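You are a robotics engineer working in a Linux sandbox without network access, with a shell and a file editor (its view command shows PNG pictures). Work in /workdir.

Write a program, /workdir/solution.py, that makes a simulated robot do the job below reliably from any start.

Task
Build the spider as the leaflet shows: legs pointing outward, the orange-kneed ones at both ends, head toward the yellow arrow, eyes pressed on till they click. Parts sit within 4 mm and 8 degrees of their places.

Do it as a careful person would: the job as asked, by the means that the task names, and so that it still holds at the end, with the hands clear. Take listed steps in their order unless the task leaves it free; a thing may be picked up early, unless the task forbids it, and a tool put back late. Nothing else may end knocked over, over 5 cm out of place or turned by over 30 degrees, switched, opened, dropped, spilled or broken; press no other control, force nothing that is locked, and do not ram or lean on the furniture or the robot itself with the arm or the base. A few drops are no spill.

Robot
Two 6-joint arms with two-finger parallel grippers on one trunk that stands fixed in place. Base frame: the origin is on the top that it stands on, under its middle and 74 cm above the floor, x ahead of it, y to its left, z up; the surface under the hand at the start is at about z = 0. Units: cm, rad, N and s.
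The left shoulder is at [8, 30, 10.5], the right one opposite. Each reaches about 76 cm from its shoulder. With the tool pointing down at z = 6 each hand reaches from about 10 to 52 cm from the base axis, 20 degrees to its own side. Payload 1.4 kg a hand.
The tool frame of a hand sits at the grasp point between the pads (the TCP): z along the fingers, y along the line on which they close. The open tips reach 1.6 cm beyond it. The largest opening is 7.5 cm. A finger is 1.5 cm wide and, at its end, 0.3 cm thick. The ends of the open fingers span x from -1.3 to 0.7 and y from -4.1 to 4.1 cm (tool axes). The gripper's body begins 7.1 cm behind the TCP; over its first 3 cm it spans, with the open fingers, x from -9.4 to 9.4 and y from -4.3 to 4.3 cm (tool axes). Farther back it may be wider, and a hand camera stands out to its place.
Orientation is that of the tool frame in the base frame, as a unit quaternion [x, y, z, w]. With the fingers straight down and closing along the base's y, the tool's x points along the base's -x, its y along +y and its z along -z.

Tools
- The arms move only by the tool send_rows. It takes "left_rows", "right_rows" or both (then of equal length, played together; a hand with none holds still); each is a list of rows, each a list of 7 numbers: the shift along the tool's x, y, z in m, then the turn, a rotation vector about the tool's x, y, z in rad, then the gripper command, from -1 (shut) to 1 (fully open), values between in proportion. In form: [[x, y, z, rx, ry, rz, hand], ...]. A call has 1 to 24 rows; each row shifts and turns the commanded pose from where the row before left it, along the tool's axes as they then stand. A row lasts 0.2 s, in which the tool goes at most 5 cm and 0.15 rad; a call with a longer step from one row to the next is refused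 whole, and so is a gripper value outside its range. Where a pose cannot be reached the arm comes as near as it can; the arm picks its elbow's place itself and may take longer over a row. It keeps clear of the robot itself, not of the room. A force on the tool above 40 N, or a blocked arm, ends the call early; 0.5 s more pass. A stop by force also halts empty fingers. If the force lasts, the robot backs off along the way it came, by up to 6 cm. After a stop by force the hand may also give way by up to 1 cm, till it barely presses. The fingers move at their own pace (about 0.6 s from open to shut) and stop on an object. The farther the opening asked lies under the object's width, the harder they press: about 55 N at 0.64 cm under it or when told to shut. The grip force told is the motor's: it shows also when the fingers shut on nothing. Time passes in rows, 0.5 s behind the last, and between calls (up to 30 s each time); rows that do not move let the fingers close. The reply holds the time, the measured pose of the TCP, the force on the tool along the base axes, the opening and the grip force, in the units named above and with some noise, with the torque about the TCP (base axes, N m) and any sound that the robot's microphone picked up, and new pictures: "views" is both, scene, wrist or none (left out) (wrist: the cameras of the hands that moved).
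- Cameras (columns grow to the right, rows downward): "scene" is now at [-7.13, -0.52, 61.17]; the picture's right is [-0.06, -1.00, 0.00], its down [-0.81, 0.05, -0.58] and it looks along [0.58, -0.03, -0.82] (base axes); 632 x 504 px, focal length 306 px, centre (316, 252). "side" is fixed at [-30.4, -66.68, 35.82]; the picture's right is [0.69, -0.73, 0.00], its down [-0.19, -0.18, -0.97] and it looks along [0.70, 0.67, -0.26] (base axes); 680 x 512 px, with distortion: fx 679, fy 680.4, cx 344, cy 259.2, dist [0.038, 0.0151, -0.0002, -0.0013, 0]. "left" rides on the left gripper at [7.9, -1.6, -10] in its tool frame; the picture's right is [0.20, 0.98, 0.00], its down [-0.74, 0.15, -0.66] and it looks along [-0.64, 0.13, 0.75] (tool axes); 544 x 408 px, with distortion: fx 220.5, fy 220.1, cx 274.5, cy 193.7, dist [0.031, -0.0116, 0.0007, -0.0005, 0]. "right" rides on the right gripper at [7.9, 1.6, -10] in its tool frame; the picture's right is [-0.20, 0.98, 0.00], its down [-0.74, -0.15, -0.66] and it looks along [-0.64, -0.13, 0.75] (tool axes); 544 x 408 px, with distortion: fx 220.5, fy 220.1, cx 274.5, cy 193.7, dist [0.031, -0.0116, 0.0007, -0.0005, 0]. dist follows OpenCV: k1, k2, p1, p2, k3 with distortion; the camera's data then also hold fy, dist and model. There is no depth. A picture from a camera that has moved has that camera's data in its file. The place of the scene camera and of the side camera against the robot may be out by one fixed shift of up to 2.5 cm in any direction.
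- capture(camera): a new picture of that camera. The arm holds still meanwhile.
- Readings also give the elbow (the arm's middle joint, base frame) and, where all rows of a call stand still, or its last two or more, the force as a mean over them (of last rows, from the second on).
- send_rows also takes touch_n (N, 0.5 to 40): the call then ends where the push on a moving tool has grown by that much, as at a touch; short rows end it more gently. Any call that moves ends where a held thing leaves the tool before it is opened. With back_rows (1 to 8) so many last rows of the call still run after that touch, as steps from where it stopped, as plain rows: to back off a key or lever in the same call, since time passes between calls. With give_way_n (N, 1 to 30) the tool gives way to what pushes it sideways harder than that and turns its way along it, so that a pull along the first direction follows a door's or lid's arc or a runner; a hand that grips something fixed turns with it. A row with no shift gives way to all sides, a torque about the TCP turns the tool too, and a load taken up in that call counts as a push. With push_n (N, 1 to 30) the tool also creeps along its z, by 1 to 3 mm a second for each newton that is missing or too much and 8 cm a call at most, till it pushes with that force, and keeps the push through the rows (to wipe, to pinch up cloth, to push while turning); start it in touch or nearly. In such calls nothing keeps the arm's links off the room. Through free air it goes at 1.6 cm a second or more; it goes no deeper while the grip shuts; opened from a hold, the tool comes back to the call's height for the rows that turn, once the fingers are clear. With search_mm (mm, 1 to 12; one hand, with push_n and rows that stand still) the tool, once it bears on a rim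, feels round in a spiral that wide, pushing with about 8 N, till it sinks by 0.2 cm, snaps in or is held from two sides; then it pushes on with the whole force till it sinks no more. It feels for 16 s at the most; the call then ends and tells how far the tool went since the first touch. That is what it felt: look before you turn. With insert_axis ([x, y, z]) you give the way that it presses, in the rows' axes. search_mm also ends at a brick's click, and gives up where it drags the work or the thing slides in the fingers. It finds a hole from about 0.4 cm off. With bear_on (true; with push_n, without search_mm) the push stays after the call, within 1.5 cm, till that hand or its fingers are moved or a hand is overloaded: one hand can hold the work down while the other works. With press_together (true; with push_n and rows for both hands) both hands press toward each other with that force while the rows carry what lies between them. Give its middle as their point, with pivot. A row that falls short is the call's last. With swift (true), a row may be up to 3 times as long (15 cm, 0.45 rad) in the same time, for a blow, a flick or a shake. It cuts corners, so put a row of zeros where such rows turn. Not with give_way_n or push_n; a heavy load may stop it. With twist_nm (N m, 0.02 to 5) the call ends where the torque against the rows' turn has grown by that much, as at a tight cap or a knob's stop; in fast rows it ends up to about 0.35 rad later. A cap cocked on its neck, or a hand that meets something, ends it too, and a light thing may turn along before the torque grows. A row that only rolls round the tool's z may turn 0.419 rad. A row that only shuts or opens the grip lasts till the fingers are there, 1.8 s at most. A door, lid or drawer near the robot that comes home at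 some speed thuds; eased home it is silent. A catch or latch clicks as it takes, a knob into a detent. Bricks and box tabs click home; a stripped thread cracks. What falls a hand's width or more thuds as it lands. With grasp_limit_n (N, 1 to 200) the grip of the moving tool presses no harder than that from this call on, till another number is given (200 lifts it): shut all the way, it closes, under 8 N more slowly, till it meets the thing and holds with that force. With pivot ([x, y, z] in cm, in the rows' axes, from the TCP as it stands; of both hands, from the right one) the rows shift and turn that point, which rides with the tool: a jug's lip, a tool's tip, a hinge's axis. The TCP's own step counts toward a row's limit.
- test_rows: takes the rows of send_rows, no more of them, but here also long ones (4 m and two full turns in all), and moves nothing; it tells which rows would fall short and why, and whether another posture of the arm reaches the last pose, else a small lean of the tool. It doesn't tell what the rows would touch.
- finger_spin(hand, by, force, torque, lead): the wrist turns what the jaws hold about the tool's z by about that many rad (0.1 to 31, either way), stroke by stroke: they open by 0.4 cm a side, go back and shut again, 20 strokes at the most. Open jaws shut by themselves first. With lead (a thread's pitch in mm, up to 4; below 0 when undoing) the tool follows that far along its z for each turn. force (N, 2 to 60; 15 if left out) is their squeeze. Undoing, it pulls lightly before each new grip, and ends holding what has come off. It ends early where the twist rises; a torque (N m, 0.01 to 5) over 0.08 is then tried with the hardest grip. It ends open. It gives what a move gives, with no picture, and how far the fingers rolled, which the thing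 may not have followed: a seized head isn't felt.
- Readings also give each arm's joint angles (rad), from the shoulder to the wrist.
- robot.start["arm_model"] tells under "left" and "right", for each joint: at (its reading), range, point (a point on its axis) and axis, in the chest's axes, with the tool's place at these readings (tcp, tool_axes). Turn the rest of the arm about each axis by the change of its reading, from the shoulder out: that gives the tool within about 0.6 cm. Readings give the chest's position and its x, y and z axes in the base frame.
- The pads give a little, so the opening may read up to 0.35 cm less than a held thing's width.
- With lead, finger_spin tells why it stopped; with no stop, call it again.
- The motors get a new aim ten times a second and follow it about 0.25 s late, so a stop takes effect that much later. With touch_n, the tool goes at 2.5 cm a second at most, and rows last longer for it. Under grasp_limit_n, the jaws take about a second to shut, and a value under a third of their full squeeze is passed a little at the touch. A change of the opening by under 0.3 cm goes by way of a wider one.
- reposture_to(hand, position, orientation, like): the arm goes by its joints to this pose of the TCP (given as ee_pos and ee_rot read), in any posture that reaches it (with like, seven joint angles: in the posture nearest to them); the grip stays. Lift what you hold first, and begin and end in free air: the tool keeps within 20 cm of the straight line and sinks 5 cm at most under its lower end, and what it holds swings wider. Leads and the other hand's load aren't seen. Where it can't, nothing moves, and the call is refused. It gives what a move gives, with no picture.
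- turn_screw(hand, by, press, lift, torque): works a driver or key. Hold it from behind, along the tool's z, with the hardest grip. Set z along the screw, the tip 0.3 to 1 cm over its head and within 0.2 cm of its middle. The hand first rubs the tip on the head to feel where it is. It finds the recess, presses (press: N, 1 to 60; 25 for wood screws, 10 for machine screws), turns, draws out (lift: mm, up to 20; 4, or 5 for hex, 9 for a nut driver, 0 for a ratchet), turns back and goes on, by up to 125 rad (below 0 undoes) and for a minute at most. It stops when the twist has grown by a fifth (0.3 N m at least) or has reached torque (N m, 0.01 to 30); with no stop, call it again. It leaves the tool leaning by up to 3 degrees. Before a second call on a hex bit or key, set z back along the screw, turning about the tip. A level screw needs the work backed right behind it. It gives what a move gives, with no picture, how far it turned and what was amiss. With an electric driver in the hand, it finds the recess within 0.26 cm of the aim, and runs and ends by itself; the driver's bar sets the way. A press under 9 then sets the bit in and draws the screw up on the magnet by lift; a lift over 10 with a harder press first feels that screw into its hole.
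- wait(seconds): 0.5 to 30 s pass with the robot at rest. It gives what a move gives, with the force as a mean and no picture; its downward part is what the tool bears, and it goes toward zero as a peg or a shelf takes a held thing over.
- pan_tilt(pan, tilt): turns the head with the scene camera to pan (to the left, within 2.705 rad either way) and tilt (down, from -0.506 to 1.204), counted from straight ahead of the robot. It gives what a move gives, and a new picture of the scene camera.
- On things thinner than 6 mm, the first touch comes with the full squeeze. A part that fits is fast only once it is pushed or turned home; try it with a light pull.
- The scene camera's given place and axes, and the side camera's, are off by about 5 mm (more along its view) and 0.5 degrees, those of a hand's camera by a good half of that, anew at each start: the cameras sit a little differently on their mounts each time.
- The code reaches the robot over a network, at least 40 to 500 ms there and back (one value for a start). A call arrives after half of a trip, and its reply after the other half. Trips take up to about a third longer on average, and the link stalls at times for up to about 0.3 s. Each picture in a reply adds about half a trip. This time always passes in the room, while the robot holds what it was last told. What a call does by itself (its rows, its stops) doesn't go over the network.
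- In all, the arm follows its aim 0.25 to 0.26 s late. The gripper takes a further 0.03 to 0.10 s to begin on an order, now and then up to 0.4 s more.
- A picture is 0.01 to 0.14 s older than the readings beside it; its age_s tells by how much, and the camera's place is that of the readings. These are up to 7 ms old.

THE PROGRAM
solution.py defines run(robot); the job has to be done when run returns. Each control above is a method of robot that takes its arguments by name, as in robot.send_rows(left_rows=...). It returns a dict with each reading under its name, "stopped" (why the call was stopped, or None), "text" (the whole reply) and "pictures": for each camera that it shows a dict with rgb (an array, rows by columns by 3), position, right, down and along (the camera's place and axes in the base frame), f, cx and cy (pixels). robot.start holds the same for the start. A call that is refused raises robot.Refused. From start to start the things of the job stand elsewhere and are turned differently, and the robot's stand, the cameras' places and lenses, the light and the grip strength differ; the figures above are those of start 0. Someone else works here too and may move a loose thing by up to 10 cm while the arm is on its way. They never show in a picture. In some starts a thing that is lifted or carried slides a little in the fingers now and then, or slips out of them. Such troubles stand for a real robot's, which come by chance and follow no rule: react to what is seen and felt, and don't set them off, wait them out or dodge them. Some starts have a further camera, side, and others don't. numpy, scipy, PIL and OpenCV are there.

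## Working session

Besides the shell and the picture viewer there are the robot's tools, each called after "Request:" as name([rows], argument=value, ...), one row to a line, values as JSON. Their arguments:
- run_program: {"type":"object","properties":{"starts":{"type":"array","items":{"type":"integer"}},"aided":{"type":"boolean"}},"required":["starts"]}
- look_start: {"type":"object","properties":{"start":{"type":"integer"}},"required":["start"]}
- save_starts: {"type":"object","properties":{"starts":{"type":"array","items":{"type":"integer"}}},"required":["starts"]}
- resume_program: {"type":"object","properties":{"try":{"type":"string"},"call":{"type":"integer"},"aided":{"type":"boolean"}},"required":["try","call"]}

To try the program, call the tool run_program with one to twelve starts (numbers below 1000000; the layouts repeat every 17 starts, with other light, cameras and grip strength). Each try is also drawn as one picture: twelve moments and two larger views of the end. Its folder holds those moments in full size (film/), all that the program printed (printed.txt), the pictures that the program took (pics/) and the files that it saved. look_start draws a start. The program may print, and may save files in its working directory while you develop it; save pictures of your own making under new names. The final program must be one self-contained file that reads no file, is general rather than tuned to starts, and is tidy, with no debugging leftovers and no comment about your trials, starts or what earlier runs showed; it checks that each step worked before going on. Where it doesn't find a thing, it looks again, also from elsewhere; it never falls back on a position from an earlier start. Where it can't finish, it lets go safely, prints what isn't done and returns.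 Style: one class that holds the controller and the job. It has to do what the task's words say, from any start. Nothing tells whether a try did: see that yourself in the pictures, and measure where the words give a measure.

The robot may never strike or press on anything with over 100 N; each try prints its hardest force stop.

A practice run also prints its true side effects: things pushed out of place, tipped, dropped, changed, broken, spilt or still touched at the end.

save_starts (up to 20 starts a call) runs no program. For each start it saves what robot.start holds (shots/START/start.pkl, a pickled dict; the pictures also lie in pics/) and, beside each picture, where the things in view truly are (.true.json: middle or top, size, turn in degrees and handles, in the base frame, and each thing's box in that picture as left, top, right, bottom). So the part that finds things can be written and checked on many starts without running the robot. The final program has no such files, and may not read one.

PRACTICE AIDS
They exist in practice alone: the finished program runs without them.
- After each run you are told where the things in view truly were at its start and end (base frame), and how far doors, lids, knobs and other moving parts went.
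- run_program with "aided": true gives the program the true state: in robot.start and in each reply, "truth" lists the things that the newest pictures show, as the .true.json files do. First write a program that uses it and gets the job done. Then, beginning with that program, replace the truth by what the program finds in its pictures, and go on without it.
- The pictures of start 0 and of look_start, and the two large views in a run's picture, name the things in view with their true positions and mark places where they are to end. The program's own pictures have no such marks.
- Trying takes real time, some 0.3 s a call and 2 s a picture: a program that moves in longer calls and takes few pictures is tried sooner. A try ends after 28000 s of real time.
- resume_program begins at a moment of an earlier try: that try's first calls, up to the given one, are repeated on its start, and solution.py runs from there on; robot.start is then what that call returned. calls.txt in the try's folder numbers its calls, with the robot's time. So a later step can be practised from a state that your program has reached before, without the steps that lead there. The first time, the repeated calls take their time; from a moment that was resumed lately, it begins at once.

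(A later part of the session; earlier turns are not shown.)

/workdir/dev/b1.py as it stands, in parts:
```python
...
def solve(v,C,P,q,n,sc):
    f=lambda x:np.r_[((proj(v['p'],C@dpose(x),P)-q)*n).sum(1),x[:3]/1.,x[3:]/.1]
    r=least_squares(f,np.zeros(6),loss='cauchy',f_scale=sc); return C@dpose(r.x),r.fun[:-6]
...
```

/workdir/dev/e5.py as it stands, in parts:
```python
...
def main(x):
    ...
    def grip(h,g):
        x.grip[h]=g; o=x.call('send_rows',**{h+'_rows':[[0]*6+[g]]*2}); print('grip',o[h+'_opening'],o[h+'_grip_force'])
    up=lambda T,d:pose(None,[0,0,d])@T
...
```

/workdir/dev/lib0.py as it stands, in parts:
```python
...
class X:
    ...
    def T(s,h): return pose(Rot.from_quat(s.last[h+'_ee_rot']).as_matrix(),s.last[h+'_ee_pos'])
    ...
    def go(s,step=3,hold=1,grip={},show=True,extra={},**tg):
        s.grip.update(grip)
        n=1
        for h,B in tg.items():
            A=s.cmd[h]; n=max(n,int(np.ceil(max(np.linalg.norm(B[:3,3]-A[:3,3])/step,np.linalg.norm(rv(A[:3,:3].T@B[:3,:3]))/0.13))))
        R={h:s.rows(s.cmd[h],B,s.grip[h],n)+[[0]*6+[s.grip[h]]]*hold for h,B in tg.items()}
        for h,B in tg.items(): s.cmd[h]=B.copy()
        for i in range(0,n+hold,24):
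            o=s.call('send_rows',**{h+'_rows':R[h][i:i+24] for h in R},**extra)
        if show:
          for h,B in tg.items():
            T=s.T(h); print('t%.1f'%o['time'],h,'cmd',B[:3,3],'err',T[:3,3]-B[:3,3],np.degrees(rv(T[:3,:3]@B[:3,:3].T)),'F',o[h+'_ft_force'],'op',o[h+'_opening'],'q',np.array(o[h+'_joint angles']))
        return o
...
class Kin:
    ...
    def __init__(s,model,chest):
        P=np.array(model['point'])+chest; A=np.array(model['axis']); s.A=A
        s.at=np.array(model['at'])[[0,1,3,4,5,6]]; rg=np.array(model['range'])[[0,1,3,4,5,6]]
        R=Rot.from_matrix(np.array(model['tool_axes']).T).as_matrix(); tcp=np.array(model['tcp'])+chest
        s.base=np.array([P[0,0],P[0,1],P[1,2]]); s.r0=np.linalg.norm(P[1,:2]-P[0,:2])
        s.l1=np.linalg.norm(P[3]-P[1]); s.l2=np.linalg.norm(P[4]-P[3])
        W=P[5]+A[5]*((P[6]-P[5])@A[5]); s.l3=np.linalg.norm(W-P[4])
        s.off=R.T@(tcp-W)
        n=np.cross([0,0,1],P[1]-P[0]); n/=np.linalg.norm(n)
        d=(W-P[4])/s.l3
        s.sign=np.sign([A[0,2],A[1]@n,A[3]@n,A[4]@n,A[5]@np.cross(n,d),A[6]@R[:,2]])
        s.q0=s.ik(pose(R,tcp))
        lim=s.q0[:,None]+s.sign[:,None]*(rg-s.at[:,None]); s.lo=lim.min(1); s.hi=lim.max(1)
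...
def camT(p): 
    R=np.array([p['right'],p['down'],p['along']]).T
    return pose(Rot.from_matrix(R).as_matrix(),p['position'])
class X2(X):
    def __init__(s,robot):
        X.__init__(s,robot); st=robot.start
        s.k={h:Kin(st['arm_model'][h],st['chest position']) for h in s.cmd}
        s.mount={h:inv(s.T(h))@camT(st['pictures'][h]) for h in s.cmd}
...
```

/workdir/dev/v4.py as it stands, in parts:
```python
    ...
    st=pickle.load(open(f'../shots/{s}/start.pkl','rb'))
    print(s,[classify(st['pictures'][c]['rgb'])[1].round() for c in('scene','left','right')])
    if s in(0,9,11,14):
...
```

View /workdir/tmp/a.png

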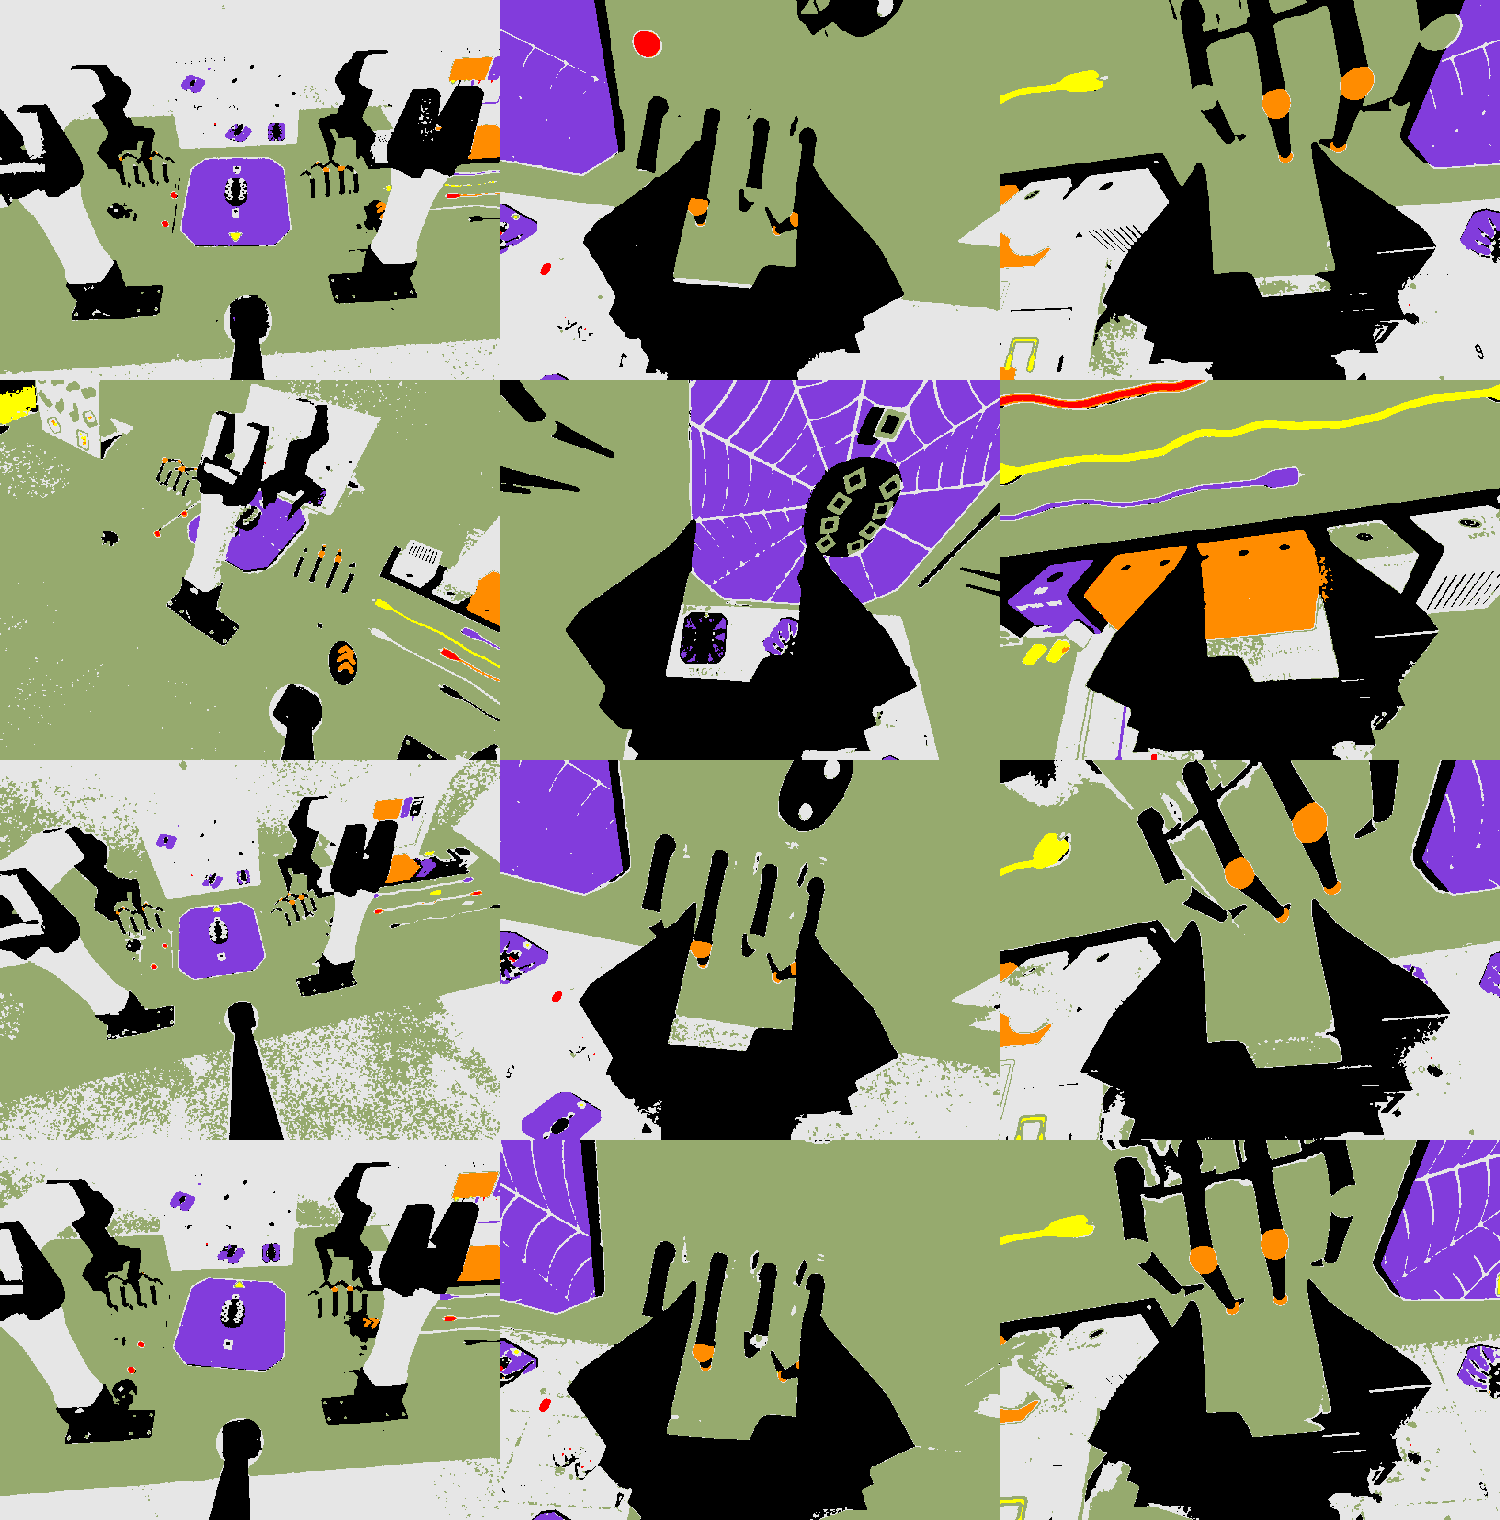

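```bash
mkdir -p /workdir/src && cd /workdir/src && cat > a_head.py <<'EOF'
"""Builds the spider prop: abdomen, eight legs, head and two eyes, in the leaflet's order.

The web printed on the board is the yardstick by which both arms and their cameras are
calibrated. Parts are found by fitting their shapes to pictures from several sides: where they lie,
in the fingers above their socket, and once they are let go. Poses are 4x4 matrices in the base
frame and lengths are in cm.
"""
from types import SimpleNamespace as Record

import cv2
import numpy as np
from scipy import ndimage
from scipy.optimize import least_squares
from scipy.spatial import ConvexHull
from scipy.spatial.distance import cdist
from scipy.spatial.transform import Rotation

PALE, DARK, RED, ORANGE, YELLOW, PURPLE, WOOD, UNSEEN = range(8)
norm = np.linalg.norm


# ---------------------------------------------------------------------------------- geometry

def frame(rot=np.eye(3), pos=(0, 0, 0)):
    rot, pos = np.asarray(rot, float), np.asarray(pos, float)
    pose = np.zeros(np.broadcast_shapes(rot.shape[:-2], pos.shape[:-1]) + (4, 4))
    pose[..., :3, :3], pose[..., :3, 3], pose[..., 3, 3] = rot, pos, 1
    return pose


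def shift(x=0, y=0, z=0):
    return frame(pos=np.stack(np.broadcast_arrays(x, y, z), -1))


def twist(vector):
    """The pose for a shift and a rotation vector, given as six numbers."""
    vector = np.asarray(vector, float)
    rot = Rotation.from_rotvec(vector[..., 3:].reshape(-1, 3)).as_matrix()
    return frame(rot.reshape(vector.shape[:-1] + (3, 3)), vector[..., :3])


def untwist(pose):
    return np.concatenate([pose[..., :3, 3], Rotation.from_matrix(pose[..., :3, :3]).as_rotvec()], -1)


def turn(axis, degrees):
    return twist(np.multiply.outer(np.radians(degrees), np.eye(6)[3 + "xyz".index(axis)]))


def inverse(pose):
    back = np.swapaxes(pose[..., :3, :3], -1, -2)
    return frame(back, -(back @ pose[..., :3, 3:])[..., 0])


def moved(pose, points):
    """Points, or spheres as x, y, z and radius, carried along by one pose or by many."""
    points = np.atleast_2d(points)
    out = np.empty(pose.shape[:-2] + points.shape)
    out[..., :3] = points[:, :3] @ np.swapaxes(pose[..., :3, :3], -1, -2) + pose[..., None, :3, 3]
    out[..., 3:] = points[:, 3:]
    return out


def unit(vectors):
    return vectors / np.maximum(norm(vectors, axis=-1, keepdims=True), 1e-9)


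def pointing(z, y=(0.001, 1, 0.002)):
    """The orientation with the given z axis whose y axis is nearest to the given one."""
    z = unit(np.asarray(z, float))
    x = unit(np.cross(y, z))
    return np.stack([x, np.cross(z, x), z], -1)


def angle(a, b):
    return np.degrees(np.arccos(np.clip((unit(a) * unit(b)).sum(-1), -1, 1)))


def lattice(*axes):
    return np.stack(np.meshgrid(*axes, indexing="ij"), -1).reshape(-1, len(axes)).astype(float)


def directions(count):
    """Unit vectors spread evenly over the sphere."""
    z, around = 1 - (2 * np.arange(count) + 1) / count, np.arange(count) * np.pi * (3 - 5 ** 0.5)
    return np.c_[np.sqrt(1 - z * z) * np.cos(around), np.sqrt(1 - z * z) * np.sin(around), z]


def trace(origin, rays, things):
    """What each unit ray meets first: the numbers of the thing and of its solid, and its colour."""
    depth = np.full(len(rays), np.inf)
    found = np.tile([-1, -1, WOOD], (len(rays), 1))
    for i, (pose, solids) in enumerate(things):
        start, ways = (origin - pose[:3, 3]) @ pose[:3, :3], rays @ pose[:3, :3]
        offsets = np.array([s.centre for s in solids]) - start
        reach = (offsets ** 2).sum(1) - np.array([s.radius for s in solids]) ** 2
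        near = np.maximum(ways @ offsets.T, 0) ** 2 > reach
        for j in np.flatnonzero(near.any(0)):
            rows, planes = np.flatnonzero(near[:, j]), solids[j].planes
            slope = ways[rows] @ planes[:, :3].T + 1e-12
            cross = -(planes[:, :3] @ start + planes[:, 3]) / slope
            enter = np.where(slope < 0, cross, 0).max(1)
            hit = (enter < np.where(slope > 0, cross, np.inf).min(1)) & (enter < depth[rows])
            depth[rows[hit]], found[rows[hit]] = enter[hit], (i, j, solids[j].colour)
    return found.T


EOF
cat > b_shapes.py <<'EOF'
# ------------------------------------------------------------------------------------ shapes

def solid(colour, *points):
    """The convex hull of some points."""
    hull = ConvexHull(np.vstack(points))
    corners = hull.points[hull.vertices]
    centre = (corners.min(0) + corners.max(0)) / 2
    return Record(colour=colour, corners=corners, centre=centre, radius=norm(corners - centre, axis=1).max(),
                  planes=np.unique(hull.equations.round(5), axis=0), faces=hull.points[hull.simplices],
                  normals=hull.equations[:, :3])


def ball(centre, radii, count=70):
    return centre + directions(count) * radii


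def oval(a, b, z, y=0, power=2, count=24):
    around = np.arange(count) * 2 * np.pi / count
    rim = np.c_[np.cos(around), np.sin(around)]
    return np.c_[rim / norm(rim, power, axis=1, keepdims=True) * (a, b) + (0, y), np.full(count, z)]


def square(half, z):
    return lattice([-half, half], [-half, half], [z])


def rod(a, b, radius_a, radius_b):
    way = np.subtract(b, a)
    ends = np.r_[oval(radius_a, radius_a, 0, count=16), oval(radius_b, radius_b, norm(way), count=16)]
    return moved(frame(pointing(way), a), ends)


def beads(a, b, radius_a, radius_b, count):
    return np.linspace([*a, radius_a], [*b, radius_b], count)


BOARD_TOP = 1.6
BOARD_RIM = np.vstack([lattice([-15, 15], [-11.5, 11.5]), lattice([-10.5, 10.5], [-16, 16])])
LEG_SOCKETS = [shift(side * x, y, 5.2) @ turn("z", 90 - side * (90 - heading))
               for x, y, heading in ((1.66, 3.01, 52.5), (2.12, 1.04, 17), (2.12, -1.04, -17), (1.66, -3.01, -52.5))
               for side in (1, -1)]
ABDOMEN_SOCKET = shift(0, 9.9, 3.45)
HEAD_SOCKET = shift(0, -7, 3.65)
BOARD_SOLIDS = [
    solid(PURPLE, *(np.c_[BOARD_RIM, np.full(8, z)] for z in (0, BOARD_TOP))),
    solid(DARK, oval(3.2, 4.5, BOARD_TOP, power=2.3), oval(3.3, 4.6, 4.2, power=2.3), oval(3, 4.3, 5.05, power=2.3)),
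    solid(UNSEEN, moved(ABDOMEN_SOCKET, np.r_[square(1.08, 0), square(1.08, -2)])),
    solid(UNSEEN, moved(HEAD_SOCKET, np.r_[square(0.97, 0), square(0.97, -2)]))]

# A finger in sections: z, least x, greatest x and thickness, in the tool's axes.
FINGER = np.array([[1.6, -0.4, 0.3, 0.2], [1.2, -0.9, 0.6, 0.3], [0.6, -1.6, 0.65, 0.45], [0, -2.1, 0.75, 0.55],
                   [-1, -3, 0.8, 0.9], [-2, -3.8, 0.8, 1.35], [-3, -5, 0.8, 1.75], [-4, -6.5, 0.8, 2.15],
                   [-5, -8.8, 0.8, 2.45], [-6, -9.4, 0.8, 2.55], [-7.6, -9.4, 0.8, 2.55]])
HAND_SOLIDS = [solid(DARK, lattice([-9.6, 1], [-4.7, 4.7], [-10, -5.9])),
               solid(DARK, rod((-4.4, 0, -9), (-4.4, 0, -21), 3.2, 4.5))]
CAMERA_SOLIDS = [solid(DARK, rod((-2, 0, -12), (11, 0, -11), 1.5, 4))]
HAND_SPHERES = np.vstack([lattice([-8.2, -5.6, -3, -0.4], [-3.2, 0, 3.2], [-7.8], [2.3]),
                          lattice([-8.2], [-3, 0, 3], [-9.8], [2.1]),
                          beads((-4.4, 0, -11), (-4.4, 0, -14), 3.7, 3.9, 2)])


def finger_solids(side):
    corners = [lattice([low, high], [0, side * thick], [z]) for z, low, high, thick in FINGER]
    return [solid(DARK, *corners[:7]), solid(DARK, *corners[6:])]


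def finger_spheres():
    """Spheres that fill the finger on the +y side when it is shut, with more to spare toward its root."""
    rows = []
    for z, low, high, thick in FINGER:
        half, spare = thick / 2, np.clip(-0.08 * z, 0, 0.4)
        rows.append(beads((low + half, half + spare, min(z, 1.5)), (high - half, half + spare, min(z, 1.5)),
                          half + spare, half + spare, 2 if z > 1.5 else 4))
    return np.vstack(rows)


def web_lines():
    """Points on the printed web and the way in which its threads run there."""
    threads = []
    along = np.linspace(0.15, 0.85, 5)
    for spoke in np.radians(np.arange(15, 360, 30)):
        threads.append(np.outer(np.arange(4.7, 17, 0.75), [np.cos(spoke), np.sin(spoke)]))
        around = spoke + np.radians(30) * along
        sag = 1 - 0.019 * np.sin(np.pi * along) - 0.212 * along * (1 - along)
        threads += [(3.6 + 2.25 * ring) * np.c_[sag * np.cos(around), sag * np.sin(around)] for ring in range(1, 7)]
    threads = [np.c_[thread * (1, 32 / 30), np.full(len(thread), BOARD_TOP)] for thread in threads]
    points, ways = np.vstack(threads), np.vstack([np.gradient(thread, axis=0) for thread in threads])
    inside = beyond_board(points) < -0.4
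    return points[inside], unit(ways[inside])


def beyond_board(points):
    x, y = np.abs(points[..., 0]), np.abs(points[..., 1])
    return np.max([x - 15, y - 16, (x + y - 26.5) / 2 ** 0.5], axis=0)


FINGER_SOLIDS = {side: finger_solids(side) for side in (1, -1)}
FINGER_SPHERES = finger_spheres()
WEB_POINTS, WEB_WAYS = web_lines()


EOF
cat > d_vision.py <<'EOF'
    # ---------------------------------------------------------------------------- pictures

    def colours(self, camera, rgb):
        """Sorts the pixels by colour, judged against the wood that this camera has seen so far."""
        image = cv2.GaussianBlur(rgb.astype(np.float32), (0, 0), 0.7) + 4
        r, g, b = image.transpose(2, 0, 1)
        woody = (g > 1.1 * b) & (g < 1.6 * b) & (np.abs(r / g - 1.04) < 0.14) & (g > 70)
        seen = self.wood.setdefault(camera, [])
        if woody.sum() > 5000:
            seen.append(np.median(image[woody], axis=0))
        wood = np.median(seen[-7:], axis=0) if seen else np.array([135, 128, 104])
        r, g, b = (image / wood * (1.06, 1, 0.81)).transpose(2, 0, 1)
        hue = (g - b) / np.maximum(r - b, 1e-3)
        vivid = (np.minimum(g, b) < 0.55 * r) & (r > 0.36)
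        woody = (g > 1.1 * b) & (np.abs(r / g - 1.06) < 0.13)
        tests = [vivid & (hue < 0.17), vivid & (hue < 0.55), vivid, (b > 1.17 * g) & (b > 0.48),
                 g < np.where(woody, 0.4, 0.57), woody]
        return np.select(tests, [RED, ORANGE, YELLOW, PURPLE, DARK, WOOD], PALE).astype(np.uint8)

    @staticmethod
    def distort(view, a, b):
        k1, k2, p1, p2, k3 = view.dist
        r2 = np.minimum(a * a + b * b, 3.5)
        gain = 1 + r2 * (k1 + r2 * (k2 + r2 * k3))
        return a * gain + 2 * p1 * a * b + p2 * (r2 + 2 * a * a), b * gain + p1 * (r2 + 2 * b * b) + 2 * p2 * a * b

    def project(self, view, points):
        local = (points - view.pose[:3, 3]) @ view.pose[:3, :3]
        slope = np.clip(local[..., :2] / np.maximum(local[..., 2:], 1e-3), -5, 5)
        return np.stack(self.distort(view, slope[..., 0], slope[..., 1]), -1) * view.focal + view.centre

    def rays(self, view, pixels):
        slope = wanted = (pixels - view.centre) / view.focal
        for _ in range(3):
            slope = slope + wanted - np.stack(self.distort(view, *slope.T), -1)
        return unit(np.c_[slope, np.ones(len(slope))]) @ view.pose[:3, :3].T

    @staticmethod
    def at(image, pixels):
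        """The nearest pixels' values; beyond the picture, those of its rim."""
        index = np.rint(pixels).astype(int)
        return image[np.clip(index[..., 1], 0, image.shape[0] - 1), np.clip(index[..., 0], 0, image.shape[1] - 1)]

    @staticmethod
    def between(image, pixels):
        return ndimage.map_coordinates(image, [pixels[..., 1], pixels[..., 0]], np.float32, order=1, mode="nearest")

    def covered(self, view, things, step=4):
        """The mask of the pixels in which some things show, a little widened."""
        height, width = view.labels.shape
        columns, rows = np.arange(step / 2, width, step), np.arange(step / 2, height, step)
        hit = trace(view.pose[:3, 3], self.rays(view, lattice(columns, rows)), things)[0] >= 0
        mask = cv2.dilate(hit.reshape(len(columns), -1).T.astype(np.uint8), np.ones((3, 3)))
        return cv2.resize(mask, (width, height), interpolation=cv2.INTER_NEAREST) > 0

    def robot_things(self, camera):
        """The robot as it now stands in a camera's way."""
        things = []
        for arm in self.arms:
            tool = self.tool(arm)
            things.append((tool, HAND_SOLIDS + (CAMERA_SOLIDS if arm.name != camera else [])))
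            things += [(tool @ shift(y=side * self.opening(arm) / 2), FINGER_SOLIDS[side]) for side in (1, -1)]
            spine = self.spine(arm, self.joints(arm, tool))
            if np.isfinite(spine).all():
                links = list(zip(spine, spine[1:]))[:2 if arm.name == camera else 4]
                things.append((np.eye(4), [solid(UNSEEN, ball(a, 5.5, 24), ball(b, 5.5, 24)) for a, b in links]))
        return things

    def make_view(self, camera, picture, pose):
        view = Record(camera=camera, pose=pose, rgb=np.asarray(picture["rgb"]), robot=self.robot_things(camera),
                      focal=np.array([picture["f"], picture.get("fy", picture["f"])]),
                      centre=np.array([picture["cx"], picture["cy"]]), dist=picture.get("dist", np.zeros(5)))
        view.labels = self.colours(camera, view.rgb)
        view.labels[[0, -1]] = view.labels[:, [0, -1]] = UNSEEN
        view.clear = np.where(self.covered(view, view.robot), np.uint8(UNSEEN), view.labels)
        return view

    @staticmethod
    def camera_pose(picture):
        axes = np.array([picture["right"], picture["down"], picture["along"]]).T
        return frame(Rotation.from_matrix(axes).as_matrix(), picture["position"])

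    def scene_view(self):
        picture = self.robot.capture(camera="scene")["pictures"]["scene"]
        return self.make_view("scene", picture, self.scene_error @ self.camera_pose(picture))

    def look(self, arm):
        """A picture from a hand's camera. Where it shows the web, that tells where the hand truly is."""
        picture = self.robot.capture(camera=arm.name)["pictures"][arm.name]
        read = self.joints(arm, self.camera_pose(picture) @ inverse(arm.given_mount))
        arm.slack = np.zeros(6)
        view = self.make_view(arm.name, picture, self.forward(arm, read + arm.bias) @ arm.mount)
        board, threads = self.sight_web(view, rough=len(arm.sightings) < 4)
        if board is not None:
            from_board = inverse(board) @ view.pose
            if threads > 120:
                arm.sightings.append((read, from_board))
                self.calibrate()
            view.pose = self.board @ from_board
            arm.slack = np.nan_to_num(self.joints(arm, view.pose @ inverse(arm.mount)) - read - arm.bias)
            view.robot = self.robot_things(arm.name)
        return view

    # ----------------------------------------------------------------------------- fitting

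    def climb(self, score, poses, spread, centre=(0, 0, 0), rounds=14, keep=1, trials=400):
        """Improves poses by random steps about a point of theirs, dropping the worse ones on the way."""
        values, pivot = score(poses), frame(pos=centre)
        for size, count in zip(np.geomspace(1, 0.12, rounds), np.geomspace(len(poses), min(keep, len(poses)), rounds)):
            steps = self.random.normal(size=(len(poses), max(trials // len(poses), 6), 6)) * spread * size
            steps *= self.random.random(steps.shape) < 0.6
            tried = (poses @ pivot)[:, None] @ twist(steps) @ inverse(pivot)
            got = score(tried.reshape(-1, 4, 4)).reshape(len(poses), -1)
            better = got.max(1) > values
            poses = np.where(better[:, None, None], tried[np.arange(len(poses)), got.argmax(1)], poses)
            values = np.maximum(values, got.max(1))
            order = np.argsort(-values)[:round(count)]
            poses, values = poses[order], values[order]
        return poses, values

    @staticmethod
    def peak(strength, guide, offsets):
        """Along each row: where the strength peaks next to the guide's greatest value, and that value."""
        rows, last = np.arange(len(guide)), len(offsets) - 2
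        index = np.clip((guide * np.exp(-0.7 * (offsets / offsets[-1]) ** 2)).argmax(1), 1, last)
        value = guide[rows, index]
        for _ in range(2):
            near = strength[rows[:, None], index[:, None] + [-1, 0, 1]]
            index = np.clip(index + near.argmax(1) - 1, 1, last)
        before, top, after = (strength[rows, index + k] for k in (-1, 0, 1))
        fine = np.clip(0.5 * (before - after) / np.minimum(before - 2 * top + after, -1e-6), -1, 1)
        return offsets[index] + fine * (offsets[1] - offsets[0]), value

    def adjust(self, pose, matches, expected, doubt, scale, centre=(0, 0, 0)):
        """The pose that lays points on the lines in which they were seen, held to an expected pose by its doubt."""
        pivot = frame(pos=centre)
        slopes, gaps = [], []
        for view, points, normals, offsets in matches:
            pixels = self.project(view, moved(pose, points))
            nudged = self.project(view, moved(pose @ frame(pos=np.eye(3) * 1e-3), points))
            slope = ((nudged - pixels) * normals).sum(-1).T / 1e-3
            slopes.append(np.c_[slope, np.cross(points - centre, slope)])
            gaps.append(offsets)
        slopes, gaps = np.vstack(slopes), np.concatenate(gaps)
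        back, hold = untwist(inverse(pose @ pivot) @ expected @ pivot), np.diag(1 / np.asarray(doubt) ** 2)
        step = np.zeros(6)
        for width in (4 * scale, 2 * scale, scale, scale):
            weighted = slopes.T / (1 + ((gaps - slopes @ step) / width) ** 2)
            step = np.linalg.solve(weighted @ slopes + hold, weighted @ gaps + hold @ back)
        return pose @ pivot @ twist(step) @ inverse(pivot)

    # --------------------------------------------------------------- board and calibration

    def board_score(self, view):
        """A function that tells how well poses of the board explain a picture's colours."""
        points = lattice(np.arange(-21, 22, 1.5), np.arange(-21, 22, 1.5), [BOARD_TOP])
        points += self.random.uniform(-0.7, 0.7, points.shape) * (1, 1, 0)
        points = points[norm(points[:, :2], axis=1) > 7]
        worth = np.zeros((len(points), 8))
        worth[:, PURPLE] = np.where(beyond_board(points) < 0, 1, -1)
        worth[:, WOOD] = np.where(beyond_board(points) < 0, -1, 0)
        body = np.r_[oval(2.9, 4.2, 4, count=16), oval(0.5, 2, 5, count=8)]
        arrow = lattice([-0.5, 0, 0.5], [-13.2, -13.7, -14.2], [BOARD_TOP])
        marks = np.zeros((len(body) + len(arrow), 8))
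        marks[:, PURPLE], marks[:len(body), DARK], marks[len(body):, YELLOW] = -1, 1, 4
        points, worth = np.r_[points, body, arrow], np.r_[worth, marks]
        return lambda poses: worth[np.arange(len(points)), self.at(view.clear, self.project(view, moved(poses, points)))].sum(-1)

    def sight_web(self, view, rough):
        """The board's pose as this picture shows it, or None, and on how many points of the web that rests."""
        purple = cv2.blur((view.clear == PURPLE).astype(np.float32), (7, 7)) > 0.5
        purple &= cv2.dilate(np.isin(view.clear, (DARK, UNSEEN, YELLOW)).astype(np.uint8), np.ones((7, 7))) == 0
        if purple.sum() < 3000:
            return None, 0
        green = np.log(view.rgb[..., 1].astype(np.float32) + 10)
        ridges = cv2.GaussianBlur(green, (0, 0), 0.8) - cv2.GaussianBlur(green, (0, 0), 2.5)
        starts, doubt = [self.board], np.repeat([0.2, 0.007], 3)
        if rough:
            outline = self.board_score(view)
            soft = cv2.GaussianBlur(np.clip(ridges, -0.02, 0.04) * purple, (0, 0), 1.3)
            poses, _ = self.climb(outline, np.tile(self.board, (12, 1, 1)), [3, 3, 1, 0.04, 0.04, 0.08], keep=6)
            starts, _ = self.climb(
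                lambda tried: outline(tried) + 40 * self.at(soft, self.project(view, moved(tried, WEB_POINTS))).sum(-1),
                np.repeat(poses, 4, axis=0), [0.5, 0.5, 0.6, 0.025, 0.025, 0.025], rounds=20, keep=3)
            doubt = np.repeat([2, 0.1], 3)
        for start in starts:
            board = start
            for reach in (5, 4, 3, 2, 2):
                pixels = self.project(view, moved(board, WEB_POINTS))
                shown = self.at(purple, pixels)
                if shown.sum() < 50:
                    break
                pixels, points = pixels[shown], WEB_POINTS[shown]
                ways = unit(self.project(view, moved(board, points + 0.05 * WEB_WAYS[shown])) - pixels)
                normals, offsets = ways[:, ::-1] * (-1, 1), np.arange(-reach, reach + 0.1, 0.5)
                across = pixels[:, None] + offsets[:, None] * normals[:, None]
                profile = np.mean([self.between(ridges, across + k * ways[:, None]) for k in range(-2, 3)], axis=0)
                gaps, height = self.peak(profile, profile, offsets)
                good = height > 0.012
                board = self.adjust(board, [(view, points[good], normals[good], gaps[good])], start, doubt, reach / 8)
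            else:
                exact = good & (np.abs(gaps) < 0.7)
                if exact.mean() > 0.72:
                    return board, exact.sum()
        return None, 0

    def calibrate(self):
        """Finds the joints' offsets, the cameras' mounts and the board's place from all sightings of the web."""
        sighted = [(arm, *map(np.array, zip(*arm.sightings))) for arm in self.arms if arm.sightings]
        usual = np.r_[np.radians([1, 1, 1, 3, 3, 3]), np.repeat([0.3, 0.006], 3)]

        def misfit(values):
            board, errors = shift(*values[:2]) @ turn("z", values[2]), []
            for (arm, read, from_board), own in zip(sighted, values[3:].reshape(-1, 12)):
                camera = self.forward(arm, read + own[:6]) @ arm.given_mount @ twist(own[6:])
                errors += [(untwist(inverse(camera) @ board @ from_board) / np.repeat([0.08, 0.004], 3)).ravel()]
                errors[-1] = np.sign(errors[-1]) * np.sqrt(9 * np.log1p(errors[-1] ** 2 / 9)) if robust else errors[-1]
                errors.append(own / usual)
            return np.concatenate(errors)

        values = np.r_[self.board[:2, 3], np.degrees(np.arctan2(self.board[1, 0], self.board[0, 0])),
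                       np.zeros(12 * len(sighted))]
        for robust in (False, True):
            values = least_squares(misfit, values, max_nfev=5, x_scale="jac").x
        self.board = shift(*values[:2]) @ turn("z", values[2])
        for (arm, _, _), own in zip(sighted, values[3:].reshape(-1, 12)):
            arm.bias, arm.mount = own[:6], arm.given_mount @ twist(own[6:])

    def find_board(self):
        """Finds the board and its arrow with the scene camera, turning the head if need be."""
        for pan in (None, 0, 0.7, -0.7):
            if pan is not None:
                self.readings = self.robot.pan_tilt(pan=pan, tilt=0.95)
            view = self.scene_view()
            xs, ys = np.arange(5, 65), np.arange(-75, 76)
            purple = self.at(view.clear, self.project(view, lattice(xs, ys, [BOARD_TOP]))) == PURPLE
            share = ndimage.uniform_filter(purple.reshape(len(xs), -1).astype(float), 29, mode="constant")
            i, j = np.unravel_index(share.argmax(), share.shape)
            poses = shift(xs[i], ys[j]) @ turn("z", np.arange(0, 360, 7.5))
            score = self.board_score(view)
            board = self.climb(score, poses, [2, 2, 0.5, 0, 0, 0.08])[0][0]
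            board = self.climb(score, board @ turn("z", [0, 90, 180, 270] * 3), [1, 1, 1, 0, 0, 0.04])[0][0]
            arrow = moved(board, lattice(np.arange(-2, 2.1, 0.4), np.arange(-16, -12, 0.4), [BOARD_TOP]))
            if share.max() > 0.3 and (self.at(view.labels, self.project(view, arrow)) == YELLOW).sum() > 5:
                self.board = shift(z=-board[2, 3]) @ board
                return
        raise RuntimeError("the board with its yellow arrow is not to be seen")

EOF
cat > e_motion.py <<'EOF'
    # -------------------------------------------------------------------------- kinematics

    def make_arm(self, name):
        """An arm's measures. Its joints are counted as yaw, shoulder, elbow, wrist pitch, wrist yaw and roll."""
        start, used = self.robot.start, [0, 1, 3, 4, 5, 6]
        model, chest = start["arm_model"][name], np.array(start["chest position"])
        point, axis = np.array(model["point"])[used] + chest, np.array(model["axis"])[used]
        tool = frame(Rotation.from_matrix(np.array(model["tool_axes"]).T).as_matrix(), model["tcp"] + chest)
        wrist = point[4] + axis[4] * ((point[5] - point[4]) @ axis[4])
        arm = Record(name=name, side=np.sign(point[0, 1]), base=np.r_[point[0, :2], point[1, 2]],
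                     crank=norm(point[1, :2] - point[0, :2]), lengths=norm(np.diff([*point[1:4], wrist], axis=0), axis=1),
                     overhang=(tool[:3, 3] - wrist) @ tool[:3, :3], bias=np.zeros(6), slack=np.zeros(6),
                     sightings=[], part=None, grip=None, width=WIDE, synced=False)
        level = unit(np.cross([0, 0, 1], point[1] - point[0]))
        senses = [[0, 0, 1], level, level, level, np.cross(level, wrist - point[3]), tool[:3, 2]]
        travel = np.array(model["range"])[used] - np.array(model["at"])[used, None]
        limits = self.joints(arm, tool)[:, None] + np.sign((axis * senses).sum(1))[:, None] * travel
        arm.low, arm.high = limits.min(1) + 0.14, limits.max(1) - 0.14
        arm.low[2] = max(arm.low[2], 0.3)
        arm.aim = self.read_pose(arm)
        arm.mount = arm.given_mount = inverse(arm.aim) @ self.camera_pose(start["pictures"][name])
        lens = arm.mount[:3, 3] + (1, 0, -1)
        arm.spheres = np.r_[HAND_SPHERES, beads((0, 0, -12), lens, 1.6, 1.6, 5)[:-1], [[*lens, 2.4]]]
        return arm

    @staticmethod
    def spine(arm, q):
        """The arm's foot, shoulder, elbow and two wrist joints."""
        slopes, zero = np.cumsum(q[..., 1:4], -1), np.zeros(q.shape[:-1] + (1,))
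        out = np.cumsum(np.concatenate([zero, zero + arm.crank, arm.lengths * np.sin(slopes)], -1), -1)
        up = np.cumsum(np.concatenate([zero - 8, zero + 8, arm.lengths * np.cos(slopes)], -1), -1)
        return arm.base + np.stack([out * np.cos(q[..., :1]), out * np.sin(q[..., :1]), up], -1)

    def forward(self, arm, q):
        angles = np.degrees(q)
        pose = (turn("z", angles[..., 0]) @ turn("y", angles[..., 1:4].sum(-1))
                @ turn("x", angles[..., 4]) @ turn("z", angles[..., 5]))
        pose[..., :3, 3] = self.spine(arm, q)[..., -1, :] + pose[..., :3, :3] @ arm.overhang
        return pose

    @staticmethod
    def joints(arm, pose):
        """The joint angles for poses of the tool; NaN where they are too far away."""
        wrist = pose[..., :3, 3] - pose[..., :3, :3] @ arm.overhang - arm.base
        yaw = np.arctan2(wrist[..., 1], wrist[..., 0])
        hand = turn("z", -np.degrees(yaw)) @ pose
        pitch = (np.arctan2(hand[..., 0, 2], hand[..., 2, 2]) + 0.5) % (2 * np.pi) - 0.5
        upper, fore, last = arm.lengths
        out = norm(wrist[..., :2], axis=-1) - arm.crank - last * np.sin(pitch)
        up = wrist[..., 2] - last * np.cos(pitch)
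        bend = (out ** 2 + up ** 2 - upper ** 2 - fore ** 2) / (2 * upper * fore)
        elbow = np.arccos(np.where(np.abs(bend) <= 1, bend, np.nan))
        shoulder = np.arctan2(out, up) - np.arctan2(fore * np.sin(elbow), upper + fore * bend)
        return np.stack([yaw, shoulder, elbow, pitch - shoulder - elbow, -np.arcsin(np.clip(hand[..., 1, 2], -1, 1)),
                         np.arctan2(hand[..., 1, 0], hand[..., 1, 1])], -1)

    @staticmethod
    def leeway(arm, q):
        """How far the joints are from their limits; below zero where a posture can't be taken."""
        return np.nan_to_num(np.minimum(q - arm.low, arm.high - q).min(-1), nan=-1)

    def read_pose(self, arm):
        return frame(Rotation.from_quat(self.readings[arm.name + "_ee_rot"]).as_matrix(),
                     self.readings[arm.name + "_ee_pos"])

    def posture(self, arm):
        return self.joints(arm, self.read_pose(arm)) + arm.bias + arm.slack

    def tool(self, arm):
        return self.forward(arm, self.posture(arm))

    def opening(self, arm):
        return self.readings[arm.name + "_opening"]

    def other(self, arm):
        return self.arms[arm is self.arms[0]]

    # --------------------------------------------------------------------------- free room

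    @staticmethod
    def hand_spheres(arm, width):
        finger = FINGER_SPHERES + (0, width / 2, 0, 0)
        return np.r_[finger, finger * (1, -1, 1, 1), arm.spheres]

    def link_spheres(self, arm, q):
        """Spheres round the links, from the foot to the wrist."""
        places = np.array([0, 0.5, 1, 1.2, 1.4, 1.6, 1.8, 2, 2.2, 2.4, 2.6, 2.8, 3, 3.5, 4])
        radii = np.array([4.6, 4.6, 5, 4, 4, 4, 4.5, 6.5, 6, 5, 4.5, 4.5, 4.8, 5, 4.8])
        centres = np.maximum(1 - np.abs(places[:, None] - np.arange(5)), 0) @ self.spine(arm, q)
        return np.concatenate([centres, np.broadcast_to(radii[:, None], centres.shape[:-1] + (1,))], -1)

    @staticmethod
    def load_spheres(arm):
        return moved(arm.grip, arm.part.shape.spheres) if arm.part else np.zeros((0, 4))

    def arm_spheres(self, arm, q):
        hand = np.r_[self.hand_spheres(arm, self.opening(arm)), self.load_spheres(arm)]
        return np.r_[self.link_spheres(arm, q), moved(self.forward(arm, q), hand)]

    def part_spheres(self, without=None):
        lying = [moved(part.pose, part.shape.spheres) for part in self.parts
                 if part is not without and all(arm.part is not part for arm in self.arms)]
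        return np.vstack(lying + [np.zeros((0, 4))])

    def boxes(self):
        """What stands fixed, as poses and half sizes: board, sockets, stands, the arms' feet and the camera's mast."""
        board = self.board
        boxes = [(board, (15, 11.5, BOARD_TOP)), (board, (10.5, 16, BOARD_TOP)), (board, (13.2, 14.2, BOARD_TOP)),
                 (board, (3.1, 2.8, 5.2)), (board, (2.3, 4.3, 5.2)),
                 (board @ ABDOMEN_SOCKET @ shift(z=-1), (1.08, 1.08, 1)),
                 (board @ HEAD_SOCKET @ shift(z=-1), (0.97, 0.97, 1)),
                 (shift(x=-3), (6.5, 3.5, 80)), (np.eye(4), (5, 5, 2))]
        boxes += [(shift(arm.base[0], arm.base[1]), (4, 10, 2)) for arm in self.arms]
        return boxes + [(stand @ pose, half) for stand in self.stands for pose, half in STAND_BOXES]

    @staticmethod
    def gap(spheres, others):
        """For each set of spheres, the least gap to some other spheres, up to FAR."""
        flat = spheres.reshape(-1, 4)
        gaps = np.full(len(flat), FAR)
        for start in range(0, len(others), 32):
            group = others[start:start + 32]
            low, high = (group[:, :3] - group[:, 3:]).min(0), (group[:, :3] + group[:, 3:]).max(0)
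            near = np.maximum(low - flat[:, :3], flat[:, :3] - high).max(1) - flat[:, 3] < FAR
            apart = (cdist(flat[near, :3], group[:, :3]) - group[:, 3]).min(1) - flat[near, 3]
            gaps[near] = np.minimum(gaps[near], apart)
        return gaps.reshape(spheres.shape[:-1]).min(-1, initial=FAR)

    def fixed_gap(self, spheres):
        """For each set of spheres, the least gap to the table and to all that stands on it but the parts."""
        flat = spheres.reshape(-1, 4)
        x, y, z, radius = flat.T
        aside = np.abs(y - self.board[1, 3])
        leaflet = max(self.board[0, 3] + 16.5, 52) + 0.25 * np.minimum(z, 30) + np.clip(aside - 28, 0, 3) - x
        gaps = np.minimum(z, leaflet)
        gaps = np.minimum(gaps, np.maximum(62 - aside, z - 35))
        gaps = np.minimum(gaps, np.maximum(self.at(self.clutter, flat[:, 1::-1] - MAP_CORNER[::-1]), z - CLUTTER_HEIGHT))
        low = np.flatnonzero((z - radius < 5.2 + FAR) | (x - radius < 4 + FAR))
        for pose, half in self.boxes():
            beyond = np.abs((flat[low, :3] - pose[:3, 3]) @ pose[:3, :3]) - half
            gaps[low] = np.minimum(gaps[low], norm(np.maximum(beyond, 0), axis=1) + np.minimum(beyond.max(1), 0))
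        return (gaps - radius).reshape(spheres.shape[:-1]).min(-1, initial=FAR)

    def room(self, arm, q, obstacles, width=None):
        """For each posture, the least gap round the arm, its hand and (unless a width is given) its load."""
        hand = (self.hand_spheres(arm, width) if width is not None
                else np.r_[self.hand_spheres(arm, self.opening(arm)), self.load_spheres(arm)])
        hand, links = moved(self.forward(arm, q), hand), self.link_spheres(arm, q)
        own = norm(hand[:, ::2, None, :3] - links[:, None, :11, :3], axis=-1) - hand[:, ::2, 3:] - links[:, None, :11, 3]
        moving = np.concatenate([hand, links[:, 4:]], 1)
        return np.min([own.min((1, 2)), self.fixed_gap(moving), self.gap(moving, obstacles)], axis=0)

    def obstacles(self, arm, without=None):
        other = self.other(arm)
        return np.r_[self.part_spheres(without), self.arm_spheres(other, self.posture(other))]

    def sweep(self, arm, a, b):
        """Roughly how far the hand's outermost points go between two postures."""
        return norm((b - a) * (40, 40, 35, 25, 20, 15), axis=-1)

    def find_path(self, arm, goal):
        """Postures that lead clear of everything to a goal: two random trees, grown till they meet."""
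        start, obstacles = self.posture(arm), self.obstacles(arm)
        ends = np.array([start, goal])
        end_room = self.room(arm, ends, obstacles)

        def advance(a, b):
            steps = np.linspace(a, b, int(self.sweep(arm, a, b) / 1.5) + 2)
            away = self.sweep(arm, steps[:, None], ends)
            needed = np.minimum((end_room - 0.15 + 0.08 * away).min(1), 1.5)
            for first in range(0, len(steps), 16):
                blocked = self.room(arm, steps[first:first + 16], obstacles) < needed[first:first + 16]
                if blocked.any():
                    return steps[max(first + blocked.argmax() - 2, 0)], False
            return b, True

        if advance(start, goal)[1]:
            return [goal]
        trees = [[[start]], [[goal]]]
        for attempt in range(300):
            around = (self.rest(arm), ends[attempt % 2], ends.mean(0))[attempt // 2 % 3]
            target = np.clip(around + self.random.normal(size=6) * self.random.uniform(0.1, 0.7), arm.low, arm.high)
            for tree in (trees[attempt % 2], trees[1 - attempt % 2]):
                branch = min(tree, key=lambda way: self.sweep(arm, way[-1], target))
                target, arrived = advance(branch[-1], target)
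                tree.append(branch + [target])
            if arrived:
                ahead, path = trees[0][-1][1:] + trees[1][-1][-2::-1], [start]
                while ahead:
                    skip = next((k for k in range(len(ahead) - 1, 0, -1) if advance(path[-1], ahead[k])[1]), 0)
                    path.append(ahead[skip])
                    ahead = ahead[skip + 1:]
                return path[1:]
        raise RuntimeError(f"no free way for the {arm.name} arm")

    # ------------------------------------------------------------------------------ moving

    def send(self, arm, aims, **options):
        """Plays one row for each pose that the motors are to aim at. Raises where the robot stops short."""
        for first in range(0, len(aims), 24):
            chunk = np.array([arm.aim, *aims[first:first + 24]])
            steps = untwist(inverse(chunk[:-1]) @ chunk[1:]) * np.repeat([0.01, 1], 3)
            rows = np.c_[steps, np.full(len(steps), 2 * arm.width / WIDE - 1)].tolist()
            self.readings = self.robot.send_rows(**{arm.name + "_rows": rows}, **options)
            arm.aim = chunk[-1]
            text = self.readings["text"]
            self.clicks += "click" in text
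            if self.readings["stopped"] or "out of reach" in text or "would meet" in text:
                arm.aim, arm.synced = self.read_pose(arm), False
                raise RuntimeError(f"the {arm.name} arm stopped: {self.readings['stopped'] or 'out of reach'}")

    def follow(self, arm, path, pace=3.5, rest=1):
        """Goes through postures at so many cm a row, starting and ending softly."""
        corners = np.array([self.joints(arm, arm.aim), *(np.array(path) - arm.bias - arm.slack)])
        fine = np.vstack([np.linspace(a, b, 30, endpoint=False) for a, b in zip(corners, corners[1:])] + [corners[-1]])
        poses = self.forward(arm, fine)
        steps = untwist(inverse(poses[:-1]) @ poses[1:])
        cost = np.max([norm(steps[:, :3], axis=1) / pace, norm(steps[:, 3:], axis=1) / min(0.135, pace / 12),
                       np.abs(np.diff(fine, axis=0)).max(1) / 0.2], axis=0)
        clock = np.r_[0, np.cumsum(cost + 1e-9)]
        speeds = np.r_[0.4, np.ones(int(clock[-1])), 0.55, 0.2]
        ticks = np.r_[np.cumsum(speeds) / speeds.sum(), np.ones(rest)] * clock[-1]
        self.send(arm, self.forward(arm, np.stack([np.interp(ticks, clock, joint) for joint in fine.T], -1)))

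    def travel(self, arm, goal):
        self.follow(arm, self.find_path(arm, goal), pace=3 if arm.part else 4)
        if not arm.synced and self.room(arm, goal[None], self.obstacles(arm))[0] > 1:
            self.sync(arm)

    def sync(self, arm):
        """Sets the motors' aim outright, since rows only ever shift it."""
        self.readings = self.robot.reposture_to(
            hand=arm.name, position=arm.aim[:3, 3].tolist(), like=list(self.readings[arm.name + "_joint angles"]),
            orientation=Rotation.from_matrix(arm.aim[:3, :3]).as_quat().tolist())
        arm.synced = True

    def slide(self, arm, pose, pace=1.0, rest=1):
        """Takes the tool to a pose along a straight line."""
        start = self.forward(arm, self.joints(arm, arm.aim) + arm.bias + arm.slack)
        path = self.joints(arm, start @ twist(np.linspace(0, 1, 7)[1:, None] * untwist(inverse(start) @ pose)))
        if self.leeway(arm, path).min() < -0.1:
            raise RuntimeError(f"the {arm.name} arm can't go straight there")
        self.follow(arm, path, pace, rest)

    def settle(self, arm, size=0.8):
        """Rocks the joints ever less, by some degrees at first, so that friction leaves them at their aim."""
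        swings = np.radians(size) * np.linspace(1, 0, 10) * np.tile([1, -1], 5)
        self.send(arm, self.forward(arm, self.joints(arm, arm.aim) + np.outer(swings, [1, 1, -1, 1, 1, 1])))

    def set_fingers(self, arm, width, **options):
        arm.width = float(np.clip(width, 0, WIDE))
        self.send(arm, [arm.aim] * 2, **options)

    @staticmethod
    def rest(arm):
        """A folded posture with the hand high above the table."""
        return np.radians([0, -25, 88, 80, 0, 0])

    def viewpoints(self, arm, target, distances, count=4000):
        """Postures in which a hand's camera has a point before it, above the fingers in its picture."""
        toward = unit(self.random.normal(size=(count, 3)) + (0, 0, -0.6))
        distance = self.random.uniform(*distances, (count, 1))
        spin, down, aside = self.random.uniform((0, 8, -25), (360, 24, 25), (count, 3)).T
        cameras = frame(pointing(toward), target - distance * toward) @ turn("z", spin) @ turn("x", -down) @ turn("y", aside)
        q = self.joints(arm, cameras @ inverse(arm.mount))
        usable = self.leeway(arm, q) > 0.05
        return q[usable], cameras[usable]

EOF
```

```text
(no output)
```

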